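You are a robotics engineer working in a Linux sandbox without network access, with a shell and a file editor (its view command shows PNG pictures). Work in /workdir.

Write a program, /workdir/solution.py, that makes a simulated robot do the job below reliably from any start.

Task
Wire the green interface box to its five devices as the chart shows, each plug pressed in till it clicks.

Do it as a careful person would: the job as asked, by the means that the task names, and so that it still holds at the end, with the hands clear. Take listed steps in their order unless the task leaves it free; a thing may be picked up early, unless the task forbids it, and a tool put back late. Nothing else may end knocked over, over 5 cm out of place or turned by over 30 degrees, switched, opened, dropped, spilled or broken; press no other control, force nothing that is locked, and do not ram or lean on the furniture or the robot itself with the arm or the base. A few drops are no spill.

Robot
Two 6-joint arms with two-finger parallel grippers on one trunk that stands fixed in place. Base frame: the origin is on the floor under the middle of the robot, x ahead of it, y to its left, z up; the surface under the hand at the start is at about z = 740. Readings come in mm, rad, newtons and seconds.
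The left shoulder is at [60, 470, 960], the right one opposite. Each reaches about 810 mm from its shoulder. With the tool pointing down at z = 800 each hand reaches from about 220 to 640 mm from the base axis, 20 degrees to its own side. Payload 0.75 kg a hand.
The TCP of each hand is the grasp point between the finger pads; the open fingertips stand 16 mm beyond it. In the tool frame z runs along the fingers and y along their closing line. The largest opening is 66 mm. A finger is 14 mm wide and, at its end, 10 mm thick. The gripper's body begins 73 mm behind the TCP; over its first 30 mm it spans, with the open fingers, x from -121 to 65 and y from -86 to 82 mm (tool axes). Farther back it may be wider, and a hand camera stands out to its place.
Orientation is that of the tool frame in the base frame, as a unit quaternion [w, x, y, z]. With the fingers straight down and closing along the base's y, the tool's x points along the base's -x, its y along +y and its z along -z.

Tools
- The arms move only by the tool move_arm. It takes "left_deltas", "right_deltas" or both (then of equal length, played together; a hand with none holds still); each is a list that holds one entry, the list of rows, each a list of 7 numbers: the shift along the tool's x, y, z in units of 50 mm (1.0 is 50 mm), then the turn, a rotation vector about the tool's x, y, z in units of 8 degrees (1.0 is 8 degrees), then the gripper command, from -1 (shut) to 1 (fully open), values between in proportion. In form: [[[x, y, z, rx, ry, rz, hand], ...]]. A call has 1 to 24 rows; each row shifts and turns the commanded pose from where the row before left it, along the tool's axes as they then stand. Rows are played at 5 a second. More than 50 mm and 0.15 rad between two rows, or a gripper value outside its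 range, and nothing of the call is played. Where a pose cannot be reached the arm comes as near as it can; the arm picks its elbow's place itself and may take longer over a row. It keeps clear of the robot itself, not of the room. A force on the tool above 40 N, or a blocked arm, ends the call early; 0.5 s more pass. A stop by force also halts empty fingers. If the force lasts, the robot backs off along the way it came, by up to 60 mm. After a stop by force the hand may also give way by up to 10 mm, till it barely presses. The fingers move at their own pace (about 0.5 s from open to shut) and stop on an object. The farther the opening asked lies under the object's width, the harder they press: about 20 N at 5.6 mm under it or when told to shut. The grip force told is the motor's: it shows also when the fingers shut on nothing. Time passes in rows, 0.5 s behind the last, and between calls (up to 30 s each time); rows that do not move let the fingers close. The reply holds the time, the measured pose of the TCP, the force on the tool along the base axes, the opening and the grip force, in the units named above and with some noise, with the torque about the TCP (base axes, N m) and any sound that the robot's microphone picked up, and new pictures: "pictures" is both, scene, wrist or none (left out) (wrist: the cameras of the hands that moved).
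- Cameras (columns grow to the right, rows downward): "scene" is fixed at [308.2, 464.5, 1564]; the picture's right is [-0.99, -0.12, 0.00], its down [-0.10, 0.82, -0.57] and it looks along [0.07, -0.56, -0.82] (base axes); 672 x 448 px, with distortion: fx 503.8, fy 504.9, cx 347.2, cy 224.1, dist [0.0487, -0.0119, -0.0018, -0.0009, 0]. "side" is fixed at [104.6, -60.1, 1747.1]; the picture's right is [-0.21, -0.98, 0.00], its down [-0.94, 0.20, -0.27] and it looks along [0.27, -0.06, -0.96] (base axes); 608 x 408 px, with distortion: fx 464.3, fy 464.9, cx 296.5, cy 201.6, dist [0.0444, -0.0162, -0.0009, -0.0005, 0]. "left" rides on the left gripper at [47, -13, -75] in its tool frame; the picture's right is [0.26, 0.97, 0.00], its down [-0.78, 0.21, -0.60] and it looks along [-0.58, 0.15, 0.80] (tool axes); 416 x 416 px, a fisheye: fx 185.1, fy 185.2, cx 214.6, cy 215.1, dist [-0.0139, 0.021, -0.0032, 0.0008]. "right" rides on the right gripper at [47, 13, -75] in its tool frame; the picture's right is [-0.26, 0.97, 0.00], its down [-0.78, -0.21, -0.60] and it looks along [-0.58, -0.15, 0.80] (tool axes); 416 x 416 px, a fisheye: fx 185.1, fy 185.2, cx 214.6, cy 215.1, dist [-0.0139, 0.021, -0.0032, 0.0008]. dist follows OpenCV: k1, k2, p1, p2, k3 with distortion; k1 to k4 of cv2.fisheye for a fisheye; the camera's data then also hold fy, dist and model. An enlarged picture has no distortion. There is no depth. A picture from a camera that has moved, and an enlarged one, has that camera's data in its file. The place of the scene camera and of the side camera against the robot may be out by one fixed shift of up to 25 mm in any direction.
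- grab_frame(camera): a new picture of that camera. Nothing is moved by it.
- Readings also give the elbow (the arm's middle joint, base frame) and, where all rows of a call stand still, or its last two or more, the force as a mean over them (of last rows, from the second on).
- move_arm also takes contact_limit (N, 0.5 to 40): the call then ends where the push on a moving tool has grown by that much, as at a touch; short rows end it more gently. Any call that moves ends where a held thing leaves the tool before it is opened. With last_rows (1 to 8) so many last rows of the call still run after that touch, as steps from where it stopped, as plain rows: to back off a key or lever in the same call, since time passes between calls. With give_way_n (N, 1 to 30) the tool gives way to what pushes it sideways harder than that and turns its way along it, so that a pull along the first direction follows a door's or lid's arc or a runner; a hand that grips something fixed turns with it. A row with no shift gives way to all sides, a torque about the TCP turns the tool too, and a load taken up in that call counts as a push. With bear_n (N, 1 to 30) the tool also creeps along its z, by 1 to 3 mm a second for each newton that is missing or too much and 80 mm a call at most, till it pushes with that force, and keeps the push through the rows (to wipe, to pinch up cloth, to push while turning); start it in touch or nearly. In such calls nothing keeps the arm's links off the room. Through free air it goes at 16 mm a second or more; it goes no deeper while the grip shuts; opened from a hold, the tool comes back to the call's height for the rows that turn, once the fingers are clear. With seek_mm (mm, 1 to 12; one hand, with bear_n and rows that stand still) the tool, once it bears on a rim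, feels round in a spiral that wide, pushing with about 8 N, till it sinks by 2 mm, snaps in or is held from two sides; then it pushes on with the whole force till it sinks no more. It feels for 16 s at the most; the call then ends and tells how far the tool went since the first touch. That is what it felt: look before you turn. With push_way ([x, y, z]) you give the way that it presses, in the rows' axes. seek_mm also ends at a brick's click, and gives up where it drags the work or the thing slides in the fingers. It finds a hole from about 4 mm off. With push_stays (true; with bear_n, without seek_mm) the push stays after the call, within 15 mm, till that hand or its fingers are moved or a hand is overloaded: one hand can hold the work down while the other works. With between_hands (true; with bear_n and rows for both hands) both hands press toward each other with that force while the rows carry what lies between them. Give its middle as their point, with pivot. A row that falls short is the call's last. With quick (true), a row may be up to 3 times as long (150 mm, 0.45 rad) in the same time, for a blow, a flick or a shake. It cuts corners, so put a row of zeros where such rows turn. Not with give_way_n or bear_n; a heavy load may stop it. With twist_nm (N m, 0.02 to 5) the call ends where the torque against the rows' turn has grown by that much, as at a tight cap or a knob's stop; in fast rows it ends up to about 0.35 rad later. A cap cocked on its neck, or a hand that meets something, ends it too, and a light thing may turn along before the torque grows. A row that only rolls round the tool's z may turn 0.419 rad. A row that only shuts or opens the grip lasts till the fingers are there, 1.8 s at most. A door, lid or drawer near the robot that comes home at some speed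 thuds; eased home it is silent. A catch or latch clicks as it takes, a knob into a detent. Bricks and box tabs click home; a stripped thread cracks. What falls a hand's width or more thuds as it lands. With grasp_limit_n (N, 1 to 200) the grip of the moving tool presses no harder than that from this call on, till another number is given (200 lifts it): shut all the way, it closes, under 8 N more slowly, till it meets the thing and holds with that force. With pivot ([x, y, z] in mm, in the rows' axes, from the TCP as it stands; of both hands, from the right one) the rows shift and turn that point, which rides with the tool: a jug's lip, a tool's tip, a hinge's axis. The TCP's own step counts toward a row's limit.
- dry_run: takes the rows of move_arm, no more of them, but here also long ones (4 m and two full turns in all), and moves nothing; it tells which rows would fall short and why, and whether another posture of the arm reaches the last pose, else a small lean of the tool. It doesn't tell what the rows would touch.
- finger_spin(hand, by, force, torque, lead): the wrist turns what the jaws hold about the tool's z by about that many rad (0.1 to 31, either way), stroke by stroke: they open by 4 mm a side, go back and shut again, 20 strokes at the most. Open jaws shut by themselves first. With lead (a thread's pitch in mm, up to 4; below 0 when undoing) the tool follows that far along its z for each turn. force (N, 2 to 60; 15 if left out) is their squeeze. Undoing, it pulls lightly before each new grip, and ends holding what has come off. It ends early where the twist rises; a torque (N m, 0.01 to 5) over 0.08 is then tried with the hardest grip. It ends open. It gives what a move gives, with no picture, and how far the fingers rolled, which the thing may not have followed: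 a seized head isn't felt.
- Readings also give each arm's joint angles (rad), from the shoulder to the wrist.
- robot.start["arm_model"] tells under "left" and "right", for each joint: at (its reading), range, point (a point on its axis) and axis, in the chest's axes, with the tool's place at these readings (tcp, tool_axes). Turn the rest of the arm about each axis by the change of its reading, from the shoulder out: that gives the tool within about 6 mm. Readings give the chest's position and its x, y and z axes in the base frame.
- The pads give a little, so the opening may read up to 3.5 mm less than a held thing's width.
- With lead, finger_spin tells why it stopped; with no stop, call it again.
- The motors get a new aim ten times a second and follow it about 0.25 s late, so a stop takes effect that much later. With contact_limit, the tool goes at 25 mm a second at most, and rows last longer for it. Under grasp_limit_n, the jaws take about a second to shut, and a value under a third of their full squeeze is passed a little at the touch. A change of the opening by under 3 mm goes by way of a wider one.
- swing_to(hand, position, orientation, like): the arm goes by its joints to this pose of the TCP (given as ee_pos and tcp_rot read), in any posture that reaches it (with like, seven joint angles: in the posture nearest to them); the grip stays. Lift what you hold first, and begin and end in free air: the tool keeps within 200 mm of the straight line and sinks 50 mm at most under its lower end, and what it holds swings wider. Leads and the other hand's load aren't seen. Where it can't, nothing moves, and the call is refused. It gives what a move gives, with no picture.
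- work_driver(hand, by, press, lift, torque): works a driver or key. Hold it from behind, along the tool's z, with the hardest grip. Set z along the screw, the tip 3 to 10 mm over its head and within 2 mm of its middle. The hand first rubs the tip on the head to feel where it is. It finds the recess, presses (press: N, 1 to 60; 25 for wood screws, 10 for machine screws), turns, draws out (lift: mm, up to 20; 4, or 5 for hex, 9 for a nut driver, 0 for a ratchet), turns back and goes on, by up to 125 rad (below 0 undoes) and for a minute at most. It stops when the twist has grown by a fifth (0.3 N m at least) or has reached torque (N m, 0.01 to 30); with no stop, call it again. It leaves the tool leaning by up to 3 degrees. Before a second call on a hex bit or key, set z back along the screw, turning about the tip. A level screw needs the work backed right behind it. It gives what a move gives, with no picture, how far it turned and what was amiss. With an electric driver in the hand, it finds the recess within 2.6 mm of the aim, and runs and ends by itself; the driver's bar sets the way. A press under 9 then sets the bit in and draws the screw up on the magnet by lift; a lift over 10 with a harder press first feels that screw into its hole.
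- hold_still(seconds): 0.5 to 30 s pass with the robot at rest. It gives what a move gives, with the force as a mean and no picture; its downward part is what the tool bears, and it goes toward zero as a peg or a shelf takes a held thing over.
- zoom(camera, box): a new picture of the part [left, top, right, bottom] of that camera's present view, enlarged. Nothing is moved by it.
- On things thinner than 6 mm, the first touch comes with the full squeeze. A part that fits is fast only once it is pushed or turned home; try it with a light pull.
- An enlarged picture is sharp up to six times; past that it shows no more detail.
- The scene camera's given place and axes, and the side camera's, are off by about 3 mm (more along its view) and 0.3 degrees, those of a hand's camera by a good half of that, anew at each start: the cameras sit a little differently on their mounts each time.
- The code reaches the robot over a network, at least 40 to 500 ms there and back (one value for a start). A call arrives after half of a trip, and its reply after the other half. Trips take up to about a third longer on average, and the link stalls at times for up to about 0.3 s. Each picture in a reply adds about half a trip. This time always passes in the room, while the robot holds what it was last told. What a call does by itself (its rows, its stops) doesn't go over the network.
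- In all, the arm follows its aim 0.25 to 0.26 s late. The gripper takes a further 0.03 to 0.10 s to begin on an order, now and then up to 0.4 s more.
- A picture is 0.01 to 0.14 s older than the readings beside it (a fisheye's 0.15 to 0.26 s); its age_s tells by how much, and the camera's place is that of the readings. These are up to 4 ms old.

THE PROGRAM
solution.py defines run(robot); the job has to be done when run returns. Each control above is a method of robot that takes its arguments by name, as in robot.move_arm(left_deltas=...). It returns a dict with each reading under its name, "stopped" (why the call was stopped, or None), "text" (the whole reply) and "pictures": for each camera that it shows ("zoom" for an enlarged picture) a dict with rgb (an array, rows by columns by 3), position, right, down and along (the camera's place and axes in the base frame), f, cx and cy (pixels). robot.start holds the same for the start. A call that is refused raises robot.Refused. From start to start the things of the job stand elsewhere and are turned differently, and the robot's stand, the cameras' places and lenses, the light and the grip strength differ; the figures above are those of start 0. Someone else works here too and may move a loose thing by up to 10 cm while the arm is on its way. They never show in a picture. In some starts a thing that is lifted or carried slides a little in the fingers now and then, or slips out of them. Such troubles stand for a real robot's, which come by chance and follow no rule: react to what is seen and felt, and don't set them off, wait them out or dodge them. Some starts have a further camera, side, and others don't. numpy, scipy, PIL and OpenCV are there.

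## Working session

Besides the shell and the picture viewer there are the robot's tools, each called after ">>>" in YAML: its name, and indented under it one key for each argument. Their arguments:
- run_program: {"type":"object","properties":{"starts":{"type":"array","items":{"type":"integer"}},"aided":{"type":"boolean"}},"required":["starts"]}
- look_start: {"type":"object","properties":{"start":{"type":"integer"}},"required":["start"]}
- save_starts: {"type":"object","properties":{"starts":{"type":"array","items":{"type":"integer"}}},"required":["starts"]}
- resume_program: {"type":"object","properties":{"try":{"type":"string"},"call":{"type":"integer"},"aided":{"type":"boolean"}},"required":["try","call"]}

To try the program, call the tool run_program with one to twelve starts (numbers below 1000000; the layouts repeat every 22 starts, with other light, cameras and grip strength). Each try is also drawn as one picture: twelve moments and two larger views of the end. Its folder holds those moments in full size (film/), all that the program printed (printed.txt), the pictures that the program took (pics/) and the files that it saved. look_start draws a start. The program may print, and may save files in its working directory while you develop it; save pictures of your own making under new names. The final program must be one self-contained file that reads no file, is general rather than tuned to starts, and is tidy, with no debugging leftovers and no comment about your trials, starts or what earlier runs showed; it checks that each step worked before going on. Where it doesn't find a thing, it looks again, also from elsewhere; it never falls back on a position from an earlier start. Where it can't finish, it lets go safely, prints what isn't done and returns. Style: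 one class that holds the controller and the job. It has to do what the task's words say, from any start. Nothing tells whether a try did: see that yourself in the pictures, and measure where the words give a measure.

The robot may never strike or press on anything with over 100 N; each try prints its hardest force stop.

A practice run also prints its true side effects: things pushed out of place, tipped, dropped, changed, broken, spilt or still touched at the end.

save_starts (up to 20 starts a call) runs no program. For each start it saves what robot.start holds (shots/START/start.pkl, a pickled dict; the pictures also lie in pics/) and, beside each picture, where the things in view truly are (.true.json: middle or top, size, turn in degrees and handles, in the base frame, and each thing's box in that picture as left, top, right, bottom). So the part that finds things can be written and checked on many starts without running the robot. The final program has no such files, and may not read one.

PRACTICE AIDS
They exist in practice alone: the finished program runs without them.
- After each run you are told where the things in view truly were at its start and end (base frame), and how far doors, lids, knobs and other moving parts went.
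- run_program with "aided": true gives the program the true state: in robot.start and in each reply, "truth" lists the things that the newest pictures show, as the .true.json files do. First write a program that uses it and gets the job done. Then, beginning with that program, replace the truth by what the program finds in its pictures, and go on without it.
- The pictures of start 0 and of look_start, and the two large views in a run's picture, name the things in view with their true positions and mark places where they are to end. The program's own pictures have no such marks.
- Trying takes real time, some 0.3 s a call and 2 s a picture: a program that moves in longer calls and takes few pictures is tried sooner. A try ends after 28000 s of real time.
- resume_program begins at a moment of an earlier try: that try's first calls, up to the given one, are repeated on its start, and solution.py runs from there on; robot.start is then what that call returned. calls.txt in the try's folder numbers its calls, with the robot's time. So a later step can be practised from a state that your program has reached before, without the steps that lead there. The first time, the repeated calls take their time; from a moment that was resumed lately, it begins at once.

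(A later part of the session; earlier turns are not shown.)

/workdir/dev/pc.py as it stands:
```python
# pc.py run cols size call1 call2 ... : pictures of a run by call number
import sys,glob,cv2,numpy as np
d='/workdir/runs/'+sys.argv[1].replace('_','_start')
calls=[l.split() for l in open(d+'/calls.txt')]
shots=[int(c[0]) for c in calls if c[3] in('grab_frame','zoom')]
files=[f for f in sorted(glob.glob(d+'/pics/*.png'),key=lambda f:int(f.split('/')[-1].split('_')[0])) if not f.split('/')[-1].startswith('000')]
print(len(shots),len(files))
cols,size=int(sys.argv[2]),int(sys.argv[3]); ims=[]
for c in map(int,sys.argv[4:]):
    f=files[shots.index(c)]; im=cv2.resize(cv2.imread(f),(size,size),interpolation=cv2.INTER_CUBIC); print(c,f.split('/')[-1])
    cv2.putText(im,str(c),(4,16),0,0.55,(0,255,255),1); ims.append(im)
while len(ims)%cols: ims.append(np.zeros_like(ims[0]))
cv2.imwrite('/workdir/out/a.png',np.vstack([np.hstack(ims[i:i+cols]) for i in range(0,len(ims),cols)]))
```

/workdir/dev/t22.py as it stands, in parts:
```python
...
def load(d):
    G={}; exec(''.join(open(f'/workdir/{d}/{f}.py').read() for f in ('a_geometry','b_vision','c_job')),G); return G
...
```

>>> run_program:
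  starts: [177,180,181,182,185,186,188,189,190,191,194,197]
  aided: false

```text
start 177: the program ran to its end; ended at 1165 s after 737 calls; force stops 0; side effects: none; picture: runs/048_start177/film.png
truly, at the start (base frame, mm): yellow lead middle [348.0, -39.0, 743.0]; yellow plug middle [345.0, 221.0, 747.0], turned 2.0 degrees; yellow plug middle [349.0, -299.0, 747.0], turned 179.0 degrees; blue lead middle [442.0, 35.0, 743.0]; blue plug middle [442.0, 294.0, 747.0], turned 1.0 degrees; blue plug middle [441.0, -225.0, 747.0], turned 1.0 degrees; green lead middle [311.0, 15.0, 746.0]; green plug middle [353.0, 269.0, 747.0], turned 3.0 degrees; green plug middle [262.0, -239.0, 747.0], turned 178.0 degrees; red lead middle [405.0, 124.0, 743.0]; red plug middle [391.0, 383.0, 747.0], turned -179.0 degrees; red plug middle [418.0, -135.0, 747.0], turned 3.0 degrees; black lead middle [307.0, 102.0, 744.0]; black plug middle [300.0, 360.0, 747.0], turned -173.0 degrees; black plug middle [316.0, -158.0, 747.0], turned 2.0 degrees
truly, at the end (base frame, mm): yellow lead middle [547.0, 226.0, 928.0]; yellow plug middle [543.0, 392.0, 819.0], turned 13.0 degrees; yellow plug middle [553.0, 64.0, 814.0], turned -155.0 degrees; blue lead middle [561.0, 166.0, 927.0]; blue plug middle [543.0, 305.0, 804.0], turned 16.0 degrees; blue plug middle [554.0, 20.0, 814.0], turned -167.0 degrees; green lead middle [558.0, 75.0, 929.0]; green plug middle [543.0, 219.0, 809.0], turned 34.0 degrees; green plug middle [554.0, -68.0, 814.0], turned 158.0 degrees; red lead middle [558.0, -49.0, 923.0]; red plug middle [553.0, 108.0, 814.0], turned -7.0 degrees; red plug middle [543.0, -204.0, 805.0], turned 177.0 degrees; black lead middle [542.0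, -173.0, 921.0]; black plug middle [554.0, -24.0, 814.0], turned -36.0 degrees; black plug middle [534.0, -315.0, 791.0], turned 180.0 degrees; red scrap tray middle [344.0, -590.0, 754.0], turned -90.0 degrees

start 180: the program ran to its end; ended at 1040 s after 635 calls; force stops 0; side effects: none; picture: runs/048_start180/film.png
truly, at the start (base frame, mm): yellow lead middle [359.0, -153.0, 743.0]; yellow plug middle [354.0, 106.0, 747.0], turned -179.0 degrees; yellow plug middle [365.0, -412.0, 747.0], turned 3.0 degrees; blue lead middle [445.0, -66.0, 743.0]; blue plug middle [440.0, 194.0, 747.0], turned 2.0 degrees; blue plug middle [448.0, -325.0, 747.0], turned 2.0 degrees; green lead middle [277.0, -31.0, 743.0]; green plug middle [259.0, 228.0, 747.0], turned -176.0 degrees; green plug middle [296.0, -290.0, 747.0], turned 6.0 degrees; red lead middle [389.0, 9.0, 743.0]; red plug middle [394.0, 268.0, 747.0], turned 173.0 degrees; red plug middle [385.0, -251.0, 747.0], turned -1.0 degrees; black lead middle [339.0, 56.0, 743.0]; black plug middle [347.0, 315.0, 747.0], turned 179.0 degrees; black plug middle [334.0, -204.0, 747.0], turned -1.0 degrees
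truly, at the end (base frame, mm): yellow lead middle [548.0, 176.0, 927.0]; yellow plug middle [543.0, 342.0, 819.0], turned 27.0 degrees; yellow plug middle [553.0, 14.0, 814.0], turned -173.0 degrees; blue lead middle [560.0, 115.0, 927.0]; blue plug middle [543.0, 255.0, 804.0], turned 20.0 degrees; blue plug middle [554.0, -30.0, 814.0], turned -177.0 degrees; green lead middle [555.0, 25.0, 931.0]; green plug middle [544.0, 168.0, 809.0], turned 19.0 degrees; green plug middle [553.0, -118.0, 814.0], turned -171.0 degrees; red lead middle [556.0, -100.0, 923.0]; red plug middle [554.0, 58.0, 814.0], turned -4.0 degrees; red plug middle [543.0, -255.0, 805.0], turned 178.0 degrees; black lead middle [541.0, -223.0, 922.0]; black plug middle [555.0, -74.0, 814.0], turned -32.0 degrees; black plug middle [534.0, -365.0, 791.0], turned 170.0 degrees; thumb nut middle [359.0, 615.0, 749.0], turned -90.0 degrees

start 181: the program ran to its end; ended at 1519 s after 859 calls; force stops 0; side effects: none; picture: runs/048_start181/film.png
truly, at the start (base frame, mm): yellow lead middle [331.0, -224.0, 744.0]; yellow plug middle [308.0, 34.0, 747.0], turned -175.0 degrees; yellow plug middle [359.0, -482.0, 747.0], turned 6.0 degrees; blue lead middle [394.0, -152.0, 743.0]; blue plug middle [393.0, 108.0, 747.0], turned -179.0 degrees; blue plug middle [393.0, -412.0, 747.0], turned 0.0 degrees; green lead middle [223.0, -223.0, 743.0]; green plug middle [211.0, 36.0, 747.0], turned -178.0 degrees; green plug middle [235.0, -482.0, 747.0], turned 4.0 degrees; red lead middle [391.0, -57.0, 745.0]; red plug middle [314.0, 184.0, 747.0], turned 20.0 degrees; red plug middle [370.0, -300.0, 747.0], turned 152.0 degrees; black lead middle [325.0, -6.0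, 746.0]; black plug middle [379.0, 247.0, 747.0], turned 175.0 degrees; black plug middle [281.0, -259.0, 747.0], turned -1.0 degrees; wiring chart middle [739.0, -70.0, 873.0], turned -97.0 degrees
truly, at the end (base frame, mm): yellow lead middle [501.0, 76.0, 927.0]; yellow plug middle [493.0, 242.0, 819.0], turned 2.0 degrees; yellow plug middle [504.0, -86.0, 814.0], turned -172.0 degrees; blue lead middle [490.0, 14.0, 928.0]; blue plug middle [493.0, 155.0, 804.0], turned -6.0 degrees; blue plug middle [503.0, -131.0, 814.0], turned -168.0 degrees; green lead middle [509.0, -84.0, 931.0]; green plug middle [493.0, 68.0, 809.0], turned -5.0 degrees; green plug middle [503.0, -218.0, 814.0], turned 169.0 degrees; red lead middle [496.0, -198.0, 924.0]; red plug middle [503.0, -41.0, 814.0], turned 4.0 degrees; red plug middle [493.0, -355.0, 805.0], turned 146.0 degrees; black lead middle [508.0, -314.0, 918.0]; black plug middle [484.0, -465.0, 791.0], turned 167.0 degrees; thumb nut middle [309.0, 515.0, 749.0], turned -90.0 degrees; pivot cap middle [384.0, 515.0, 748.0], turned -90.0 degrees

start 182: the program ran to its end; ended at 856 s after 671 calls; force stops 0; side effects: none; picture: runs/048_start182/film.png
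truly, at the start (base frame, mm): yellow lead middle [369.0, -36.0, 743.0]; yellow plug middle [369.0, 224.0, 747.0], turned 180.0 degrees; yellow plug middle [369.0, -295.0, 747.0], turned 1.0 degrees; blue lead middle [447.0, -40.0, 743.0]; blue plug middle [447.0, 220.0, 747.0], turned 2.0 degrees; blue plug middle [447.0, -299.0, 747.0], turned 2.0 degrees; green lead middle [269.0, -11.0, 743.0]; green plug middle [269.0, 248.0, 747.0], turned 180.0 degrees; green plug middle [269.0, -271.0, 747.0], turned 2.0 degrees; red lead middle [410.0, 13.0, 743.0]; red plug middle [405.0, 273.0, 747.0], turned 179.0 degrees; red plug middle [416.0, -246.0, 747.0], turned 1.0 degrees; black lead middle [344.0, 38.0, 743.0]; black plug middle [343.0, 298.0, 747.0], turned -180.0 degrees; black plug middle [347.0, -221.0, 747.0], turned 1.0 degrees
truly, at the end (base frame, mm): yellow lead middle [556.0, 175.0, 927.0]; yellow plug middle [544.0, 342.0, 820.0], turned 19.0 degrees; yellow plug middle [554.0, 13.0, 814.0], turned -171.0 degrees; blue lead middle [568.0, 115.0, 925.0]; blue plug middle [543.0, 255.0, 804.0], turned 14.0 degrees; blue plug middle [554.0, -30.0, 814.0], turned 178.0 degrees; green lead middle [565.0, 29.0, 929.0]; green plug middle [543.0, 168.0, 809.0], turned 13.0 degrees; green plug middle [553.0, -118.0, 814.0], turned 172.0 degrees; red lead middle [569.0, -100.0, 921.0]; red plug middle [553.0, 58.0, 814.0], turned -2.0 degrees; red plug middle [544.0, -255.0, 806.0], turned 169.0 degrees; black lead middle [565.0, -211.0, 916.0]; black plug middle [553.0, -74.0, 814.0], turned 79.0 degrees; black plug middle [535.0, -365.0, 791.0], turned 167.0 degrees; thumb nut middle [359.0, 615.0, 749.0], turned -90.0 degrees

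start 185: the program ran to its end; ended at 1114 s after 877 calls; force stops 0; side effects: none; picture: runs/048_start185/film.png
truly, at the start (base frame, mm): yellow lead middle [321.0, -137.0, 743.0]; yellow plug middle [350.0, 118.0, 747.0], turned 156.0 degrees; yellow plug middle [319.0, -397.0, 747.0], turned 173.0 degrees; blue lead middle [397.0, -140.0, 743.0]; blue plug middle [397.0, 120.0, 747.0], turned 2.0 degrees; blue plug middle [397.0, -400.0, 747.0], turned 2.0 degrees; green lead middle [222.0, -121.0, 743.0]; green plug middle [208.0, 138.0, 747.0], turned -177.0 degrees; green plug middle [236.0, -380.0, 747.0], turned 5.0 degrees; red lead middle [355.0, -206.0, 744.0]; red plug middle [350.0, 54.0, 748.0], turned -176.0 degrees; red plug middle [365.0, -466.0, 748.0], turned 2.0 degrees; black lead middle [327.0, -58.0, 746.0]; black plug middle [298.0, 199.0, 748.0], turned -177.0 degrees; black plug middle [339.0, -315.0, 748.0], turned -14.0 degrees
truly, at the end (base frame, mm): yellow lead middle [494.0, 75.0, 927.0]; yellow plug middle [493.0, 242.0, 819.0], turned -1.0 degrees; yellow plug middle [504.0, -86.0, 814.0], turned 180.0 degrees; blue lead middle [505.0, 16.0, 929.0]; blue plug middle [493.0, 155.0, 805.0], turned 1.0 degrees; blue plug middle [503.0, -130.0, 814.0], turned -169.0 degrees; green lead middle [503.0, -84.0, 932.0]; green plug middle [493.0, 69.0, 809.0], turned 14.0 degrees; green plug middle [503.0, -218.0, 814.0], turned 155.0 degrees; red lead middle [495.0, -200.0, 924.0]; red plug middle [503.0, -42.0, 814.0], turned -22.0 degrees; red plug middle [493.0, -355.0, 805.0], turned 160.0 degrees; black lead middle [513.0, -309.0, 914.0]; black plug middle [504.0, -174.0, 814.0], turned 8.0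 degrees; black plug middle [484.0, -465.0, 791.0], turned -118.0 degrees; thumb nut middle [309.0, 515.0, 749.0], turned -90.0 degrees

start 186: the program ran to its end; ended at 992 s after 727 calls; force stops 0; side effects: none; picture: runs/048_start186/film.png
truly, at the start (base frame, mm): yellow lead middle [364.0, -98.0, 743.0]; yellow plug middle [346.0, 159.0, 747.0], turned -179.0 degrees; yellow plug middle [371.0, -357.0, 747.0], turned 151.0 degrees; blue lead middle [448.0, -44.0, 744.0]; blue plug middle [452.0, 215.0, 747.0], turned -179.0 degrees; blue plug middle [442.0, -304.0, 747.0], turned -1.0 degrees; green lead middle [280.0, 22.0, 743.0]; green plug middle [264.0, 281.0, 747.0], turned -177.0 degrees; green plug middle [295.0, -237.0, 747.0], turned 5.0 degrees; red lead middle [436.0, 101.0, 743.0]; red plug middle [448.0, 360.0, 747.0], turned 0.0 degrees; red plug middle [424.0, -159.0, 747.0], turned -2.0 degrees; black lead middle [383.0, 53.0, 745.0]; black plug middle [399.0, 310.0, 747.0], turned -178.0 degrees; black plug middle [333.0, -200.0, 747.0], turned -12.0 degrees
truly, at the end (base frame, mm): yellow lead middle [543.0, 175.0, 927.0]; yellow plug middle [543.0, 342.0, 819.0], turned 4.0 degrees; yellow plug middle [553.0, 13.0, 814.0], turned -172.0 degrees; blue lead middle [569.0, 110.0, 927.0]; blue plug middle [545.0, 255.0, 804.0], turned -32.0 degrees; blue plug middle [553.0, -30.0, 814.0], turned -155.0 degrees; green lead middle [564.0, 25.0, 930.0]; green plug middle [543.0, 168.0, 809.0], turned 4.0 degrees; green plug middle [554.0, -118.0, 815.0], turned 179.0 degrees; red lead middle [547.0, -96.0, 920.0]; red plug middle [554.0, 58.0, 814.0], turned 24.0 degrees; red plug middle [544.0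, -255.0, 805.0], turned 135.0 degrees; black lead middle [536.0, -221.0, 921.0]; black plug middle [554.0, -73.0, 814.0], turned -118.0 degrees; black plug middle [535.0, -365.0, 791.0], turned -99.0 degrees; thumb nut middle [359.0, 615.0, 749.0], turned -90.0 degrees

start 188: the program ran to its end; ended at 1006 s after 710 calls; force stops 0; side effects: none; picture: runs/048_start188/film.png
truly, at the start (base frame, mm): yellow lead middle [393.0, -104.0, 743.0]; yellow plug middle [379.0, 155.0, 747.0], turned -177.0 degrees; yellow plug middle [409.0, -364.0, 747.0], turned 4.0 degrees; blue lead middle [452.0, -59.0, 743.0]; blue plug middle [454.0, 200.0, 747.0], turned 1.0 degrees; blue plug middle [451.0, -319.0, 747.0], turned 2.0 degrees; green lead middle [292.0, 23.0, 743.0]; green plug middle [297.0, 283.0, 747.0], turned 179.0 degrees; green plug middle [288.0, -236.0, 747.0], turned 1.0 degrees; red lead middle [426.0, 37.0, 743.0]; red plug middle [437.0, 296.0, 747.0], turned 176.0 degrees; red plug middle [416.0, -222.0, 747.0], turned -2.0 degrees; black lead middle [338.0, -33.0, 743.0]; black plug middle [344.0, 226.0, 747.0], turned 179.0 degrees; black plug middle [335.0, -293.0, 747.0], turned -1.0 degrees
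truly, at the end (base frame, mm): yellow lead middle [552.0, 176.0, 927.0]; yellow plug middle [543.0, 342.0, 819.0], turned 13.0 degrees; yellow plug middle [553.0, 13.0, 814.0], turned -165.0 degrees; blue lead middle [547.0, 114.0, 929.0]; blue plug middle [543.0, 255.0, 804.0], turned 3.0 degrees; blue plug middle [554.0, -30.0, 814.0], turned -156.0 degrees; green lead middle [549.0, 29.0, 931.0]; green plug middle [543.0, 168.0, 809.0], turned 7.0 degrees; green plug middle [553.0, -118.0, 814.0], turned 173.0 degrees; red lead middle [559.0, -99.0, 922.0]; red plug middle [554.0, 58.0, 814.0], turned -4.0 degrees; red plug middle [544.0, -255.0, 805.0], turned 163.0 degrees; black lead middle [557.0, -211.0, 918.0]; black plug middle [553.0, -74.0, 814.0], turned 82.0 degrees; black plug middle [535.0, -365.0, 791.0], turned 168.0 degrees; thumb nut middle [359.0, 615.0, 749.0], turned -90.0 degrees

start 189: the program ran to its end; ended at 942 s after 650 calls; force stops 0; side effects: none; picture: runs/048_start189/film.png
truly, at the start (base frame, mm): yellow lead middle [368.0, -10.0, 743.0]; yellow plug middle [370.0, 250.0, 747.0], turned 179.0 degrees; yellow plug middle [368.0, -269.0, 747.0], turned 1.0 degrees; blue lead middle [452.0, -59.0, 743.0]; blue plug middle [449.0, 201.0, 747.0], turned 2.0 degrees; blue plug middle [455.0, -318.0, 747.0], turned 2.0 degrees; green lead middle [291.0, 48.0, 743.0]; green plug middle [289.0, 307.0, 747.0], turned -179.0 degrees; green plug middle [259.0, -207.0, 747.0], turned -16.0 degrees; red lead middle [411.0, -46.0, 743.0]; red plug middle [402.0, 213.0, 747.0], turned -180.0 degrees; red plug middle [421.0, -306.0, 747.0], turned 2.0 degrees; black lead middle [318.0, -88.0, 743.0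]; black plug middle [318.0, 172.0, 747.0], turned -180.0 degrees; black plug middle [318.0, -348.0, 747.0], turned -2.0 degrees
truly, at the end (base frame, mm): yellow lead middle [545.0, 175.0, 927.0]; yellow plug middle [543.0, 342.0, 819.0], turned 17.0 degrees; yellow plug middle [554.0, 14.0, 814.0], turned -178.0 degrees; blue lead middle [555.0, 115.0, 929.0]; blue plug middle [543.0, 255.0, 804.0], turned 15.0 degrees; blue plug middle [554.0, -30.0, 814.0], turned -163.0 degrees; green lead middle [546.0, 25.0, 932.0]; green plug middle [543.0, 168.0, 809.0], turned -14.0 degrees; green plug middle [553.0, -118.0, 814.0], turned -171.0 degrees; red lead middle [554.0, -101.0, 923.0]; red plug middle [553.0, 58.0, 814.0], turned 1.0 degrees; red plug middle [544.0, -255.0, 805.0], turned 166.0 degrees; black lead middle [537.0, -221.0, 922.0]; black plug middle [553.0, -73.0, 814.0], turned -27.0 degrees; black plug middle [534.0, -365.0, 791.0], turned 175.0 degrees; thumb nut middle [359.0, 615.0, 749.0], turned -90.0 degrees

start 190: the program ran to its end; ended at 1136 s after 675 calls; force stops 0; side effects: none; picture: runs/048_start190/film.png
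truly, at the start (base frame, mm): yellow lead middle [365.0, 24.0, 743.0]; yellow plug middle [367.0, 284.0, 747.0], turned 179.0 degrees; yellow plug middle [365.0, -236.0, 747.0], turned 2.0 degrees; blue lead middle [419.0, -39.0, 748.0]; blue plug middle [296.0, 175.0, 753.0], turned 48.0 degrees; blue plug middle [444.0, -292.0, 747.0], turned 177.0 degrees; green lead middle [282.0, -6.0, 744.0]; green plug middle [293.0, 252.0, 747.0], turned 179.0 degrees; green plug middle [301.0, -262.0, 747.0], turned 15.0 degrees; red lead middle [433.0, 107.0, 743.0]; red plug middle [445.0, 365.0, 747.0], turned 180.0 degrees; red plug middle [423.0, -151.0, 747.0], turned 5.0 degrees; black lead middle [325.0, 82.0, 744.0]; black plug middle [312.0, 340.0, 747.0], turned -180.0 degrees; black plug middle [320.0, -176.0, 747.0], turned -6.0 degrees; wiring chart middle [721.0, 94.0, 873.0], turned -90.0 degrees
truly, at the end (base frame, mm): yellow lead middle [544.0, 226.0, 927.0]; yellow plug middle [543.0, 392.0, 819.0], turned 27.0 degrees; yellow plug middle [554.0, 64.0, 814.0], turned -150.0 degrees; blue lead middle [555.0, 163.0, 927.0]; blue plug middle [544.0, 305.0, 804.0], turned 118.0 degrees; blue plug middle [553.0, 20.0, 814.0], turned 97.0 degrees; green lead middle [542.0, 74.0, 931.0]; green plug middle [543.0, 218.0, 809.0], turned -13.0 degrees; green plug middle [554.0, -68.0, 814.0], turned -156.0 degrees; red lead middle [552.0, -49.0, 924.0]; red plug middle [554.0, 108.0, 814.0], turned -9.0 degrees; red plug middle [543.0, -205.0, 805.0], turned -174.0 degrees; black lead middle [544.0, -172.0, 922.0]; black plug middle [553.0, -23.0, 814.0], turned -15.0 degrees; black plug middle [534.0, -315.0, 791.0], turned 179.0 degrees; red scrap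 tray middle [344.0, -590.0, 754.0], turned -90.0 degrees

start 191: the program ran to its end; ended at 992 s after 731 calls; force stops 0; side effects: none; picture: runs/048_start191/film.png
truly, at the start (base frame, mm): yellow lead middle [364.0, 1.0, 743.0]; yellow plug middle [359.0, 261.0, 747.0], turned -179.0 degrees; yellow plug middle [370.0, -258.0, 747.0], turned 3.0 degrees; blue lead middle [444.0, -66.0, 743.0]; blue plug middle [441.0, 194.0, 747.0], turned 2.0 degrees; blue plug middle [448.0, -325.0, 747.0], turned 2.0 degrees; green lead middle [325.0, -193.0, 743.0]; green plug middle [261.0, 57.0, 747.0], turned 8.0 degrees; green plug middle [379.0, -444.0, 747.0], turned 9.0 degrees; red lead middle [397.0, -74.0, 743.0]; red plug middle [391.0, 185.0, 747.0], turned 10.0 degrees; red plug middle [404.0, -334.0, 747.0], turned 2.0 degrees; black lead middle [303.0, -37.0, 745.0]; black plug middle [267.0, 217.0, 747.0], turned -160.0 degrees; black plug middle [309.0, -295.0, 747.0], turned 5.0 degrees; wiring chart middle [769.0, -201.0, 873.0], turned -88.0 degrees
truly, at the end (base frame, mm): yellow lead middle [548.0, 125.0, 927.0]; yellow plug middle [543.0, 292.0, 819.0], turned 6.0 degrees; yellow plug middle [553.0, -36.0, 814.0], turned -158.0 degrees; blue lead middle [569.0, 65.0, 925.0]; blue plug middle [543.0, 205.0, 804.0], turned 9.0 degrees; blue plug middle [554.0, -80.0, 814.0], turned 175.0 degrees; green lead middle [546.0, -25.0, 931.0]; green plug middle [543.0, 118.0, 809.0], turned 3.0 degrees; green plug middle [553.0, -168.0, 814.0], turned 175.0 degrees; red lead middle [576.0, -149.0, 916.0]; red plug middle [553.0, 8.0, 814.0], turned -7.0 degrees; red plug middle [544.0, -305.0, 805.0], turned 169.0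 degrees; black lead middle [577.0, -261.0, 912.0]; black plug middle [555.0, -124.0, 815.0], turned 61.0 degrees; black plug middle [535.0, -415.0, 791.0], turned 170.0 degrees; yellow wire guide middle [519.0, 514.0, 764.0], turned -90.0 degrees

start 194: the program ran to its end; ended at 914 s after 669 calls; force stops 0; side effects: none; picture: runs/048_start194/film.png
truly, at the start (base frame, mm): yellow lead middle [372.0, -112.0, 743.0]; yellow plug middle [378.0, 148.0, 747.0], turned 180.0 degrees; yellow plug middle [369.0, -372.0, 747.0], turned 1.0 degrees; blue lead middle [454.0, 16.0, 743.0]; blue plug middle [455.0, 276.0, 747.0], turned 1.0 degrees; blue plug middle [453.0, -243.0, 747.0], turned 1.0 degrees; green lead middle [291.0, -64.0, 743.0]; green plug middle [290.0, 196.0, 747.0], turned 180.0 degrees; green plug middle [292.0, -323.0, 747.0], turned 2.0 degrees; red lead middle [406.0, 16.0, 744.0]; red plug middle [397.0, 275.0, 753.0], turned 138.0 degrees; red plug middle [420.0, -243.0, 747.0], turned 3.0 degrees; black lead middle [366.0, 91.0, 743.0]; black plug middle [410.0, 346.0, 748.0], turned 158.0 degrees; black plug middle [336.0, -167.0, 747.0], turned -9.0 degrees
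truly, at the end (base frame, mm): yellow lead middle [546.0, 225.0, 927.0]; yellow plug middle [543.0, 392.0, 819.0], turned 15.0 degrees; yellow plug middle [554.0, 64.0, 814.0], turned -162.0 degrees; blue lead middle [555.0, 164.0, 928.0]; blue plug middle [543.0, 305.0, 804.0], turned 16.0 degrees; blue plug middle [553.0, 19.0, 814.0], turned -157.0 degrees; green lead middle [553.0, 75.0, 931.0]; green plug middle [543.0, 218.0, 809.0], turned -4.0 degrees; green plug middle [554.0, -68.0, 814.0], turned -164.0 degrees; red lead middle [551.0, -50.0, 924.0]; red plug middle [553.0, 108.0, 814.0], turned 4.0 degrees; red plug middle [543.0, -205.0, 805.0], turned 177.0 degrees; black lead middle [539.0, -173.0, 922.0]; black plug middle [553.0, -24.0, 814.0], turned -30.0 degrees; black plug middle [534.0, -315.0, 791.0], turned 178.0 degrees; red scrap tray middle [344.0, -590.0, 754.0], turned -90.0 degrees

start 197: the program ran to its end; ended at 1243 s after 711 calls; force stops 0; side effects: none; picture: runs/048_start197/film.png
truly, at the start (base frame, mm): yellow lead middle [388.0, -90.0, 744.0]; yellow plug middle [403.0, 168.0, 747.0], turned 173.0 degrees; yellow plug middle [385.0, -350.0, 747.0], turned 0.0 degrees; blue lead middle [427.0, -133.0, 746.0]; blue plug middle [385.0, 122.0, 748.0], turned 12.0 degrees; blue plug middle [439.0, -392.0, 747.0], turned -177.0 degrees; green lead middle [291.0, 64.0, 743.0]; green plug middle [300.0, 323.0, 747.0], turned 178.0 degrees; green plug middle [282.0, -196.0, 747.0], turned 0.0 degrees; red lead middle [415.0, 44.0, 743.0]; red plug middle [436.0, 303.0, 747.0], turned 174.0 degrees; red plug middle [395.0, -214.0, 747.0], turned -4.0 degrees; black lead middle [361.0, 17.0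, 743.0]; black plug middle [389.0, 275.0, 747.0], turned 174.0 degrees; black plug middle [341.0, -243.0, 747.0], turned -5.0 degrees
truly, at the end (base frame, mm): yellow lead middle [541.0, 176.0, 928.0]; yellow plug middle [543.0, 342.0, 819.0], turned 18.0 degrees; yellow plug middle [553.0, 14.0, 814.0], turned 179.0 degrees; blue lead middle [547.0, 113.0, 928.0]; blue plug middle [543.0, 255.0, 804.0], turned 39.0 degrees; blue plug middle [554.0, -30.0, 814.0], turned 151.0 degrees; green lead middle [551.0, 25.0, 931.0]; green plug middle [543.0, 168.0, 809.0], turned 3.0 degrees; green plug middle [553.0, -118.0, 814.0], turned 169.0 degrees; red lead middle [545.0, -99.0, 924.0]; red plug middle [553.0, 58.0, 814.0], turned -6.0 degrees; red plug middle [543.0, -255.0, 805.0], turned 178.0 degrees; black lead middle [546.0, -224.0, 922.0]; black plug middle [553.0, -74.0, 814.0], turned -31.0 degrees; black plug middle [534.0, -365.0, 791.0], turned 172.0 degrees; thumb nut middle [359.0, 615.0, 749.0], turned -90.0 degrees
```

```bash
cd /workdir && for d in runs/048_start*; do echo "$d: printed=[$(cat $d/printed.txt 2>/dev/null | tr '\n' '|')]"; done; ls runs/048_start181 runs/048_start181/film; ls runs/048_start181/pics | tail -8; tail -22 runs/048_start181/calls.txt | cut -c1-200
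```

```text
runs/048_start177: printed=[]
runs/048_start180: printed=[]
runs/048_start181: printed=[]
runs/048_start182: printed=[]
runs/048_start185: printed=[]
runs/048_start186: printed=[]
runs/048_start188: printed=[]
runs/048_start189: printed=[]
runs/048_start190: printed=[]
runs/048_start191: printed=[]
runs/048_start194: printed=[]
runs/048_start197: printed=[]
runs/048_start181:
calls.txt
film
film.png
pics
printed.txt
solution.py

runs/048_start181/film:
00_0s.png
01_59s.png
02_99s.png
03_167s.png
04_233s.png
05_369s.png
06_514s.png
07_748s.png
08_876s.png
09_1080s.png
10_1265s.png
11_1519s.png
912_zoom.json
912_zoom.png
913_zoom.json
913_zoom.png
916_zoom.json
916_zoom.png
917_zoom.json
917_zoom.png
838 1489.8 s swing_to
839 1491.3 s hold_still
840 1491.8 s zoom
841 1492.8 s zoom
842 1493.8 s zoom
843 1496.6 s swing_to
844 1498.1 s hold_still
845 1500.4 s swing_to
846 1501.9 s hold_still
847 1502.4 s zoom
848 1503.4 s zoom
849 1504.3 s zoom
850 1505.3 s zoom
851 1506.3 s zoom
852 1508.9 s swing_to
853 1510.4 s hold_still
854 1510.9 s zoom
855 1512.0 s zoom
856 1514.0 s move_arm
857 1515.7 s move_arm
858 1517.8 s swing_to
859 1519.2 s hold_still
```

View /workdir/runs/048_start181/film.png

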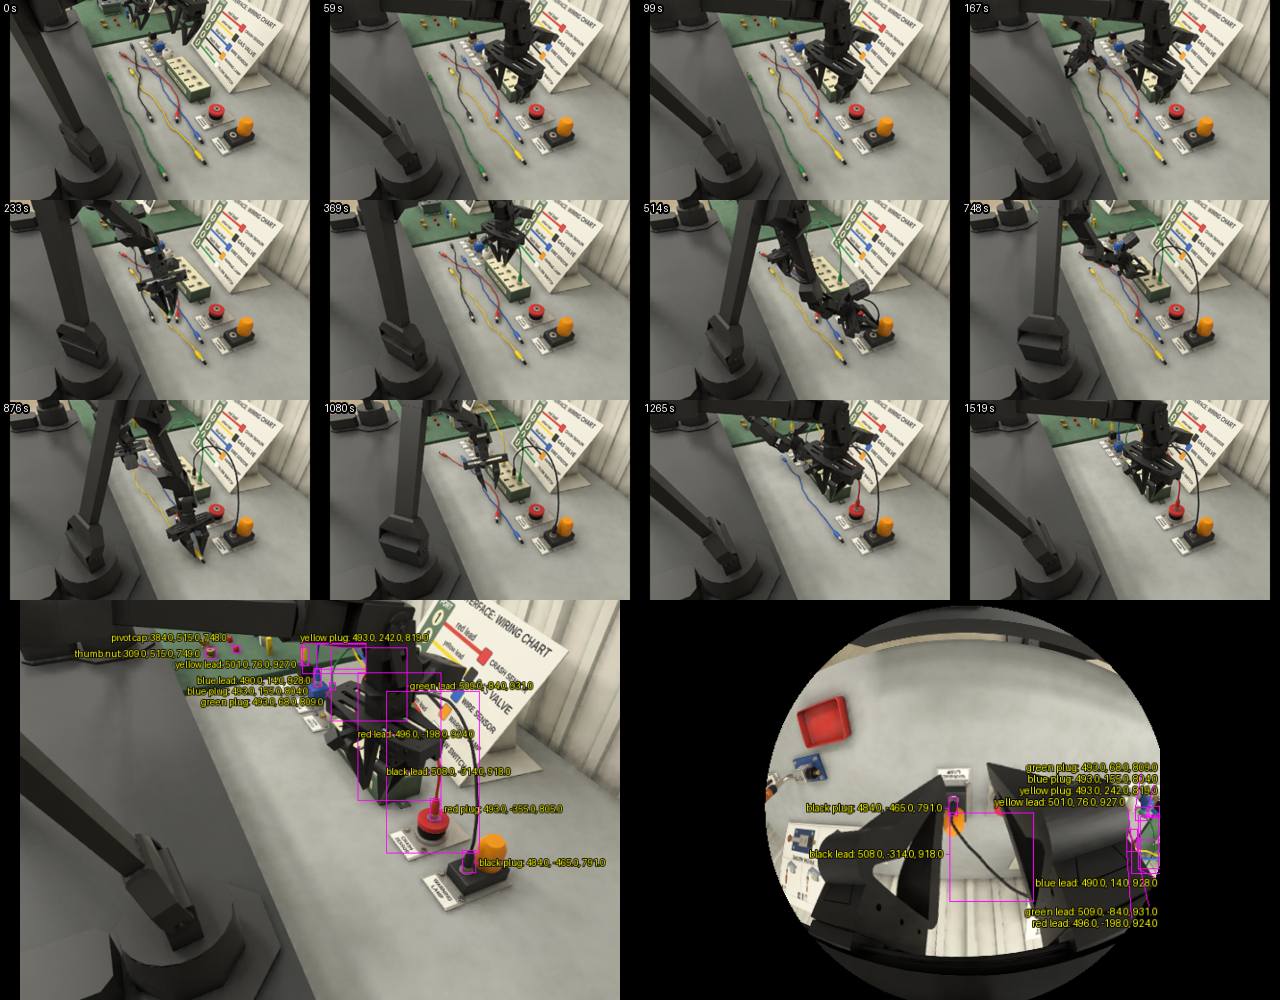

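```bash
cd /workdir && python3 dev/pc.py 048_181 5 300 840 841 842 854 855 847 848 849 850 851
```

```text
223 223
840 902_zoom.png
841 903_zoom.png
842 904_zoom.png
854 916_zoom.png
855 917_zoom.png
847 909_zoom.png
848 910_zoom.png
849 911_zoom.png
850 912_zoom.png
851 913_zoom.png
```

View /workdir/out/a.png

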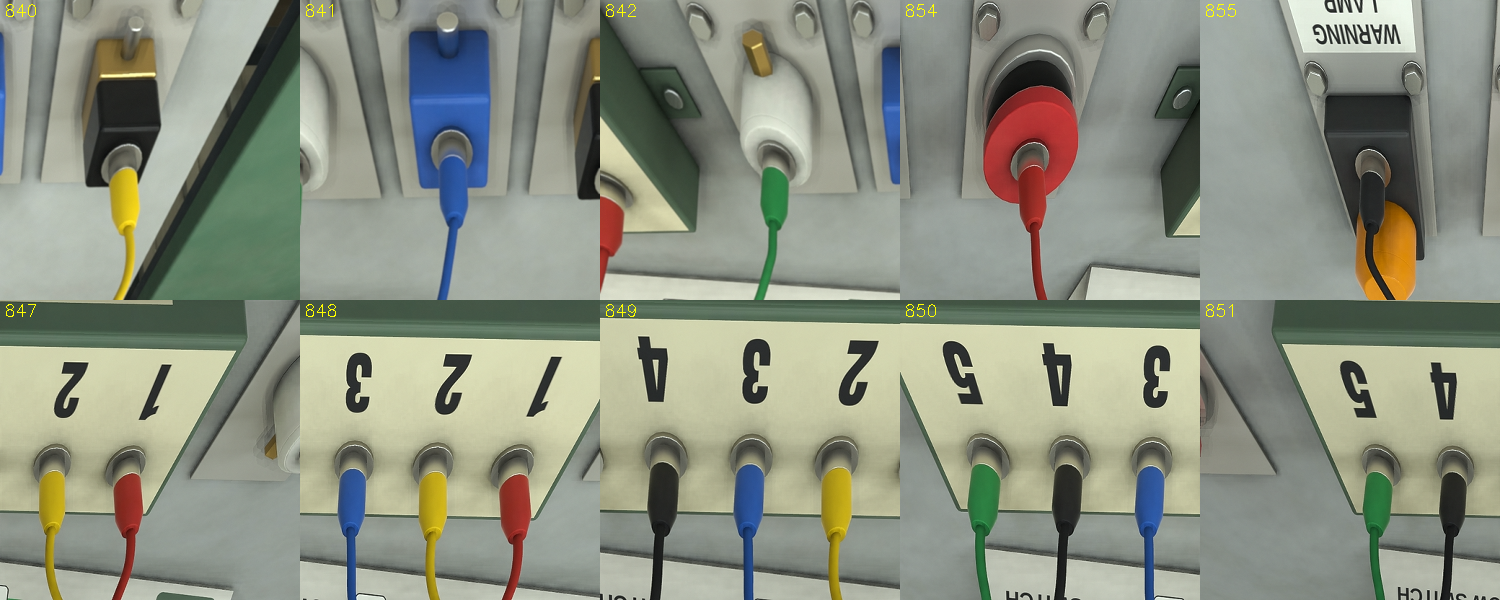

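```bash
cd /workdir && cat dev/pc.py; cat > dev/t16.py <<'EOF'
import glob, json, numpy as np
for d in sorted(glob.glob('/workdir/runs/048_start*')):
    calls = [l.split() for l in open(d + '/calls.txt') if l.split() and l.split()[0].isdigit()]
    names = [c[3] for c in calls]
    pics = sorted(glob.glob(d + '/pics/*.json'), key=lambda p: int(p.split('/')[-1].split('_')[0]))
    taken = [i for i, n in enumerate(names) if n in ('zoom', 'grab_frame')]
    pics = pics[-len(taken):]
    meta = {i: json.load(open(p)) for i, p in zip(taken, pics)}
    ev = []
    for i in taken:
        if names[i] == 'grab_frame':
            pos = np.array(meta[i]['position'])
            hand = pics[taken.index(i)].split('_')[-1][0]
            if names[i-1] == 'hold_still' and pos[2] < 985:
                n = 0
                for m in names[i+1:]:
                    if m == 'grab_frame': break
                    n += m == 'zoom'
                ev.append(f'P{hand}{calls[i][0]}({n})')
            elif names[i-1] != 'hold_still' or pos[2] < 985:
                n = 0
                for m in names[i+1:]:
                    if m in ('grab_frame', 'swing_to'): break
                    n += m == 'zoom'
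                ev.append(f'L{hand}{calls[i][0]}({n})')
            elif ev and ev[-1] != '|':
                ev.append('|')
    print(d[-3:], 'picks', sum(e[0] == 'P' for e in ev), ' '.join(ev))
EOF
python3 dev/t16.py
```

```text
# pc.py run cols size call1 call2 ... : pictures of a run by call number
import sys,glob,cv2,numpy as np
d='/workdir/runs/'+sys.argv[1].replace('_','_start')
calls=[l.split() for l in open(d+'/calls.txt')]
shots=[int(c[0]) for c in calls if c[3] in('grab_frame','zoom')]
files=[f for f in sorted(glob.glob(d+'/pics/*.png'),key=lambda f:int(f.split('/')[-1].split('_')[0])) if not f.split('/')[-1].startswith('000')]
print(len(shots),len(files))
cols,size=int(sys.argv[2]),int(sys.argv[3]); ims=[]
for c in map(int,sys.argv[4:]):
    f=files[shots.index(c)]; im=cv2.resize(cv2.imread(f),(size,size),interpolation=cv2.INTER_CUBIC); print(c,f.split('/')[-1])
    cv2.putText(im,str(c),(4,16),0,0.55,(0,255,255),1); ims.append(im)
while len(ims)%cols: ims.append(np.zeros_like(ims[0]))
cv2.imwrite('/workdir/out/a.png',np.vstack([np.hstack(ims[i:i+cols]) for i in range(0,len(ims),cols)]))
177 picks 15 Pl78(4) Pr99(4) Ll118(10) Pr151(8) | Pr226(4) Pl251(4) Lr275(9) Pl304(9) | Pr383(4) Pl400(4) Lr420(9) Pl449(9) | Pl492(4) Pr511(4) Ll534(12) Pr572(10) | Pl616(4) Pr634(4) Ll657(9) Pr685(19)
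180 picks 15 Pl52(4) Pr69(4) Ll90(8) Pr118(8) | Pl176(4) Pr193(4) Ll214(9) Pr243(8) | Pl290(4) Pr308(4) Ll330(7) Pr356(8) | Pl403(4) Pr419(4) Ll441(9) Pr472(8) | Pl514(4) Pr531(4) Ll553(9) Pr584(19)
181 picks 15 Pl94(4) Pr117(4) Ll142(9) Pr173(7) | Pl247(4) Pr266(4) Lr287(8) | Pr373(4) Lr395(9) | Pl464(4) Pr487(4) Ll508(10) Pr541(10) | Pr611(4) Pl638(4) Lr659(11) Pl694(9) | Pl739(4) Pr761(4) Ll781(8) Pr810(18)
182 picks 15 Pl46(4) Pr67(4) Ll89(13) Pr132(8) | Pl174(4) Pr191(4) Ll212(9) Pr241(9) | Pr281(4) Pl300(4) Lr319(8) Pl346(8) | Pl387(4) Pr405(4) Ll428(8) Pr456(9) | Pl498(4) Pr516(4) Lr539(8) | Pr593(4) Lr617(10)
185 picks 17 Pl64(4) Pr82(4) Ll104(8) Pr132(8) | Pl197(4) Pr218(4) | Pr303(4) Pl330(4) Lr356(8) Pl385(16) | Pl471(4) Pr491(4) Lr509(10) | Pr565(4) Lr584(10) | Pl631(4) Pr650(4) Ll673(8) Pr704(11) | Pl752(4) Pr776(4) Ll798(8) Pr826(18)
186 picks 15 Pl66(4) Pr85(4) Ll105(9) Pr134(8) | Pl202(4) Pr223(4) Ll246(11) Pr282(13) | Pr341(4) Pl366(4) Lr395(9) Pl426(9) | Pl477(4) Pr499(4) Ll523(9) Pr556(10) | Pl601(4) Pr619(4) Ll641(10) Pr676(19)
188 picks 15 Pl46(4) Pr64(4) Ll87(9) Pr116(8) | Pr159(4) Pl177(4) Lr198(9) Pl227(10) | Pr274(4) Pl296(4) Lr317(15) Pl362(9) | Pl405(4) Pr423(4) Ll442(8) Pr470(10) | Pl513(4) Pr531(4) Lr550(18) | Pr638(4) Lr658(10)
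189 picks 15 Pl52(4) Pr70(4) Ll93(7) Pr119(14) | Pl181(4) Pr198(4) Ll217(8) Pr245(8) | Pl292(4) Pr310(4) Ll332(9) Pr365(9) | Pr417(4) Pl435(4) Lr455(9) Pl485(8) | Pl526(4) Pr544(4) Ll566(8) Pr594(20)
190 picks 15 Pl67(4) Pr85(4) Ll108(9) Pr139(10) | Pl182(4) Pr202(4) Ll226(9) Pr255(15) | Pl315(4) Pr333(4) Ll353(8) Pr383(16) | Pl443(4) Pr463(4) Ll485(11) Pr517(10) | Pl562(4) Pr580(4) Ll599(8) Pr628(17)
191 picks 15 Pl55(4) Pr77(4) Ll98(10) Pr131(8) | Pl180(4) Pr199(4) Ll219(9) Pr249(8) | Pl295(4) Pr313(4) Ll333(8) Pr362(11) | Pl413(4) Pr432(4) Lr455(22) | Pr543(4) Lr563(8) | Pl602(4) Pr621(4) Ll643(9) Pr673(21)
194 picks 15 Pl61(4) Pr80(4) Ll99(8) Pr128(8) | Pl181(4) Pr198(4) Ll217(8) Pr245(8) | Pl300(4) Pr319(4) Ll338(15) Pr385(8) | Pl438(4) Pr457(4) Ll478(8) Pr506(8) | Pl549(4) Pr571(4) Ll592(7) Pr619(19)
197 picks 15 Pl65(4) Pr82(4) Ll102(8) Pr128(8) | Pl188(4) Pr205(4) Ll225(23) Pr293(10) | Pr357(4) Pl386(4) Lr410(8) Pl437(10) | Pl484(4) Pr505(4) Ll524(8) Pr551(9) | Pl595(4) Pr617(4) Ll637(7) Pr664(18)
```

```bash
cd /workdir && awk '$1>=194 && $1<=304 {printf "%s:%s ", $1, substr($4,1,4)}' runs/048_start185/calls.txt; echo; python3 dev/pc.py 048_185 6 250 $(awk '$1>=197 && $1<=335 && ($4=="zoom"||$4=="grab_frame") {printf "%s ", $1}' runs/048_start185/calls.txt | cut -d' ' -f1-24) >/dev/null; cp out/a.png out/b185.png; python3 dev/pc.py 048_197 8 190 $(awk '$1>=226 && $1<=292 && $4=="zoom" {printf "%s ", $1}' runs/048_start197/calls.txt) > /dev/null; cp out/a.png out/b197.png; python3 dev/pc.py 048_191 8 190 $(awk '$1>=456 && $1<=535 && $4=="zoom" {printf "%s ", $1}' runs/048_start191/calls.txt) > /dev/null; cp out/a.png out/b191.png
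```

```text
194:hold 195:swin 196:hold 197:grab 198:zoom 199:move 200:zoom 201:move 202:zoom 203:move 204:move 205:move 206:move 207:move 208:move 209:move 210:move 211:move 212:move 213:move 214:move 215:zoom 216:swin 217:hold 218:grab 219:zoom 220:swin 221:hold 222:move 223:zoom 224:move 225:zoom 226:move 227:move 228:move 229:move 230:move 231:move 232:move 233:move 234:move 235:move 236:move 237:move 238:move 239:zoom 240:move 241:move 242:move 243:move 244:move 245:move 246:move 247:move 248:move 249:move 250:move 251:move 252:swin 253:hold 254:move 255:move 256:move 257:move 258:move 259:move 260:move 261:move 262:move 263:move 264:move 265:move 266:swin 267:hold 268:swin 269:hold 270:grab 271:swin 272:hold 273:swin 274:hold 275:grab 276:swin 277:hold 278:zoom 279:swin 280:hold 281:zoom 282:swin 283:hold 284:zoom 285:swin 286:hold 287:swin 288:hold 289:zoom 290:swin 291:hold 292:swin 293:hold 294:zoom 295:swin 296:hold 297:zoom 298:swin 299:hold 300:zoom 301:swin 302:hold 303:grab 304:zoom 
```

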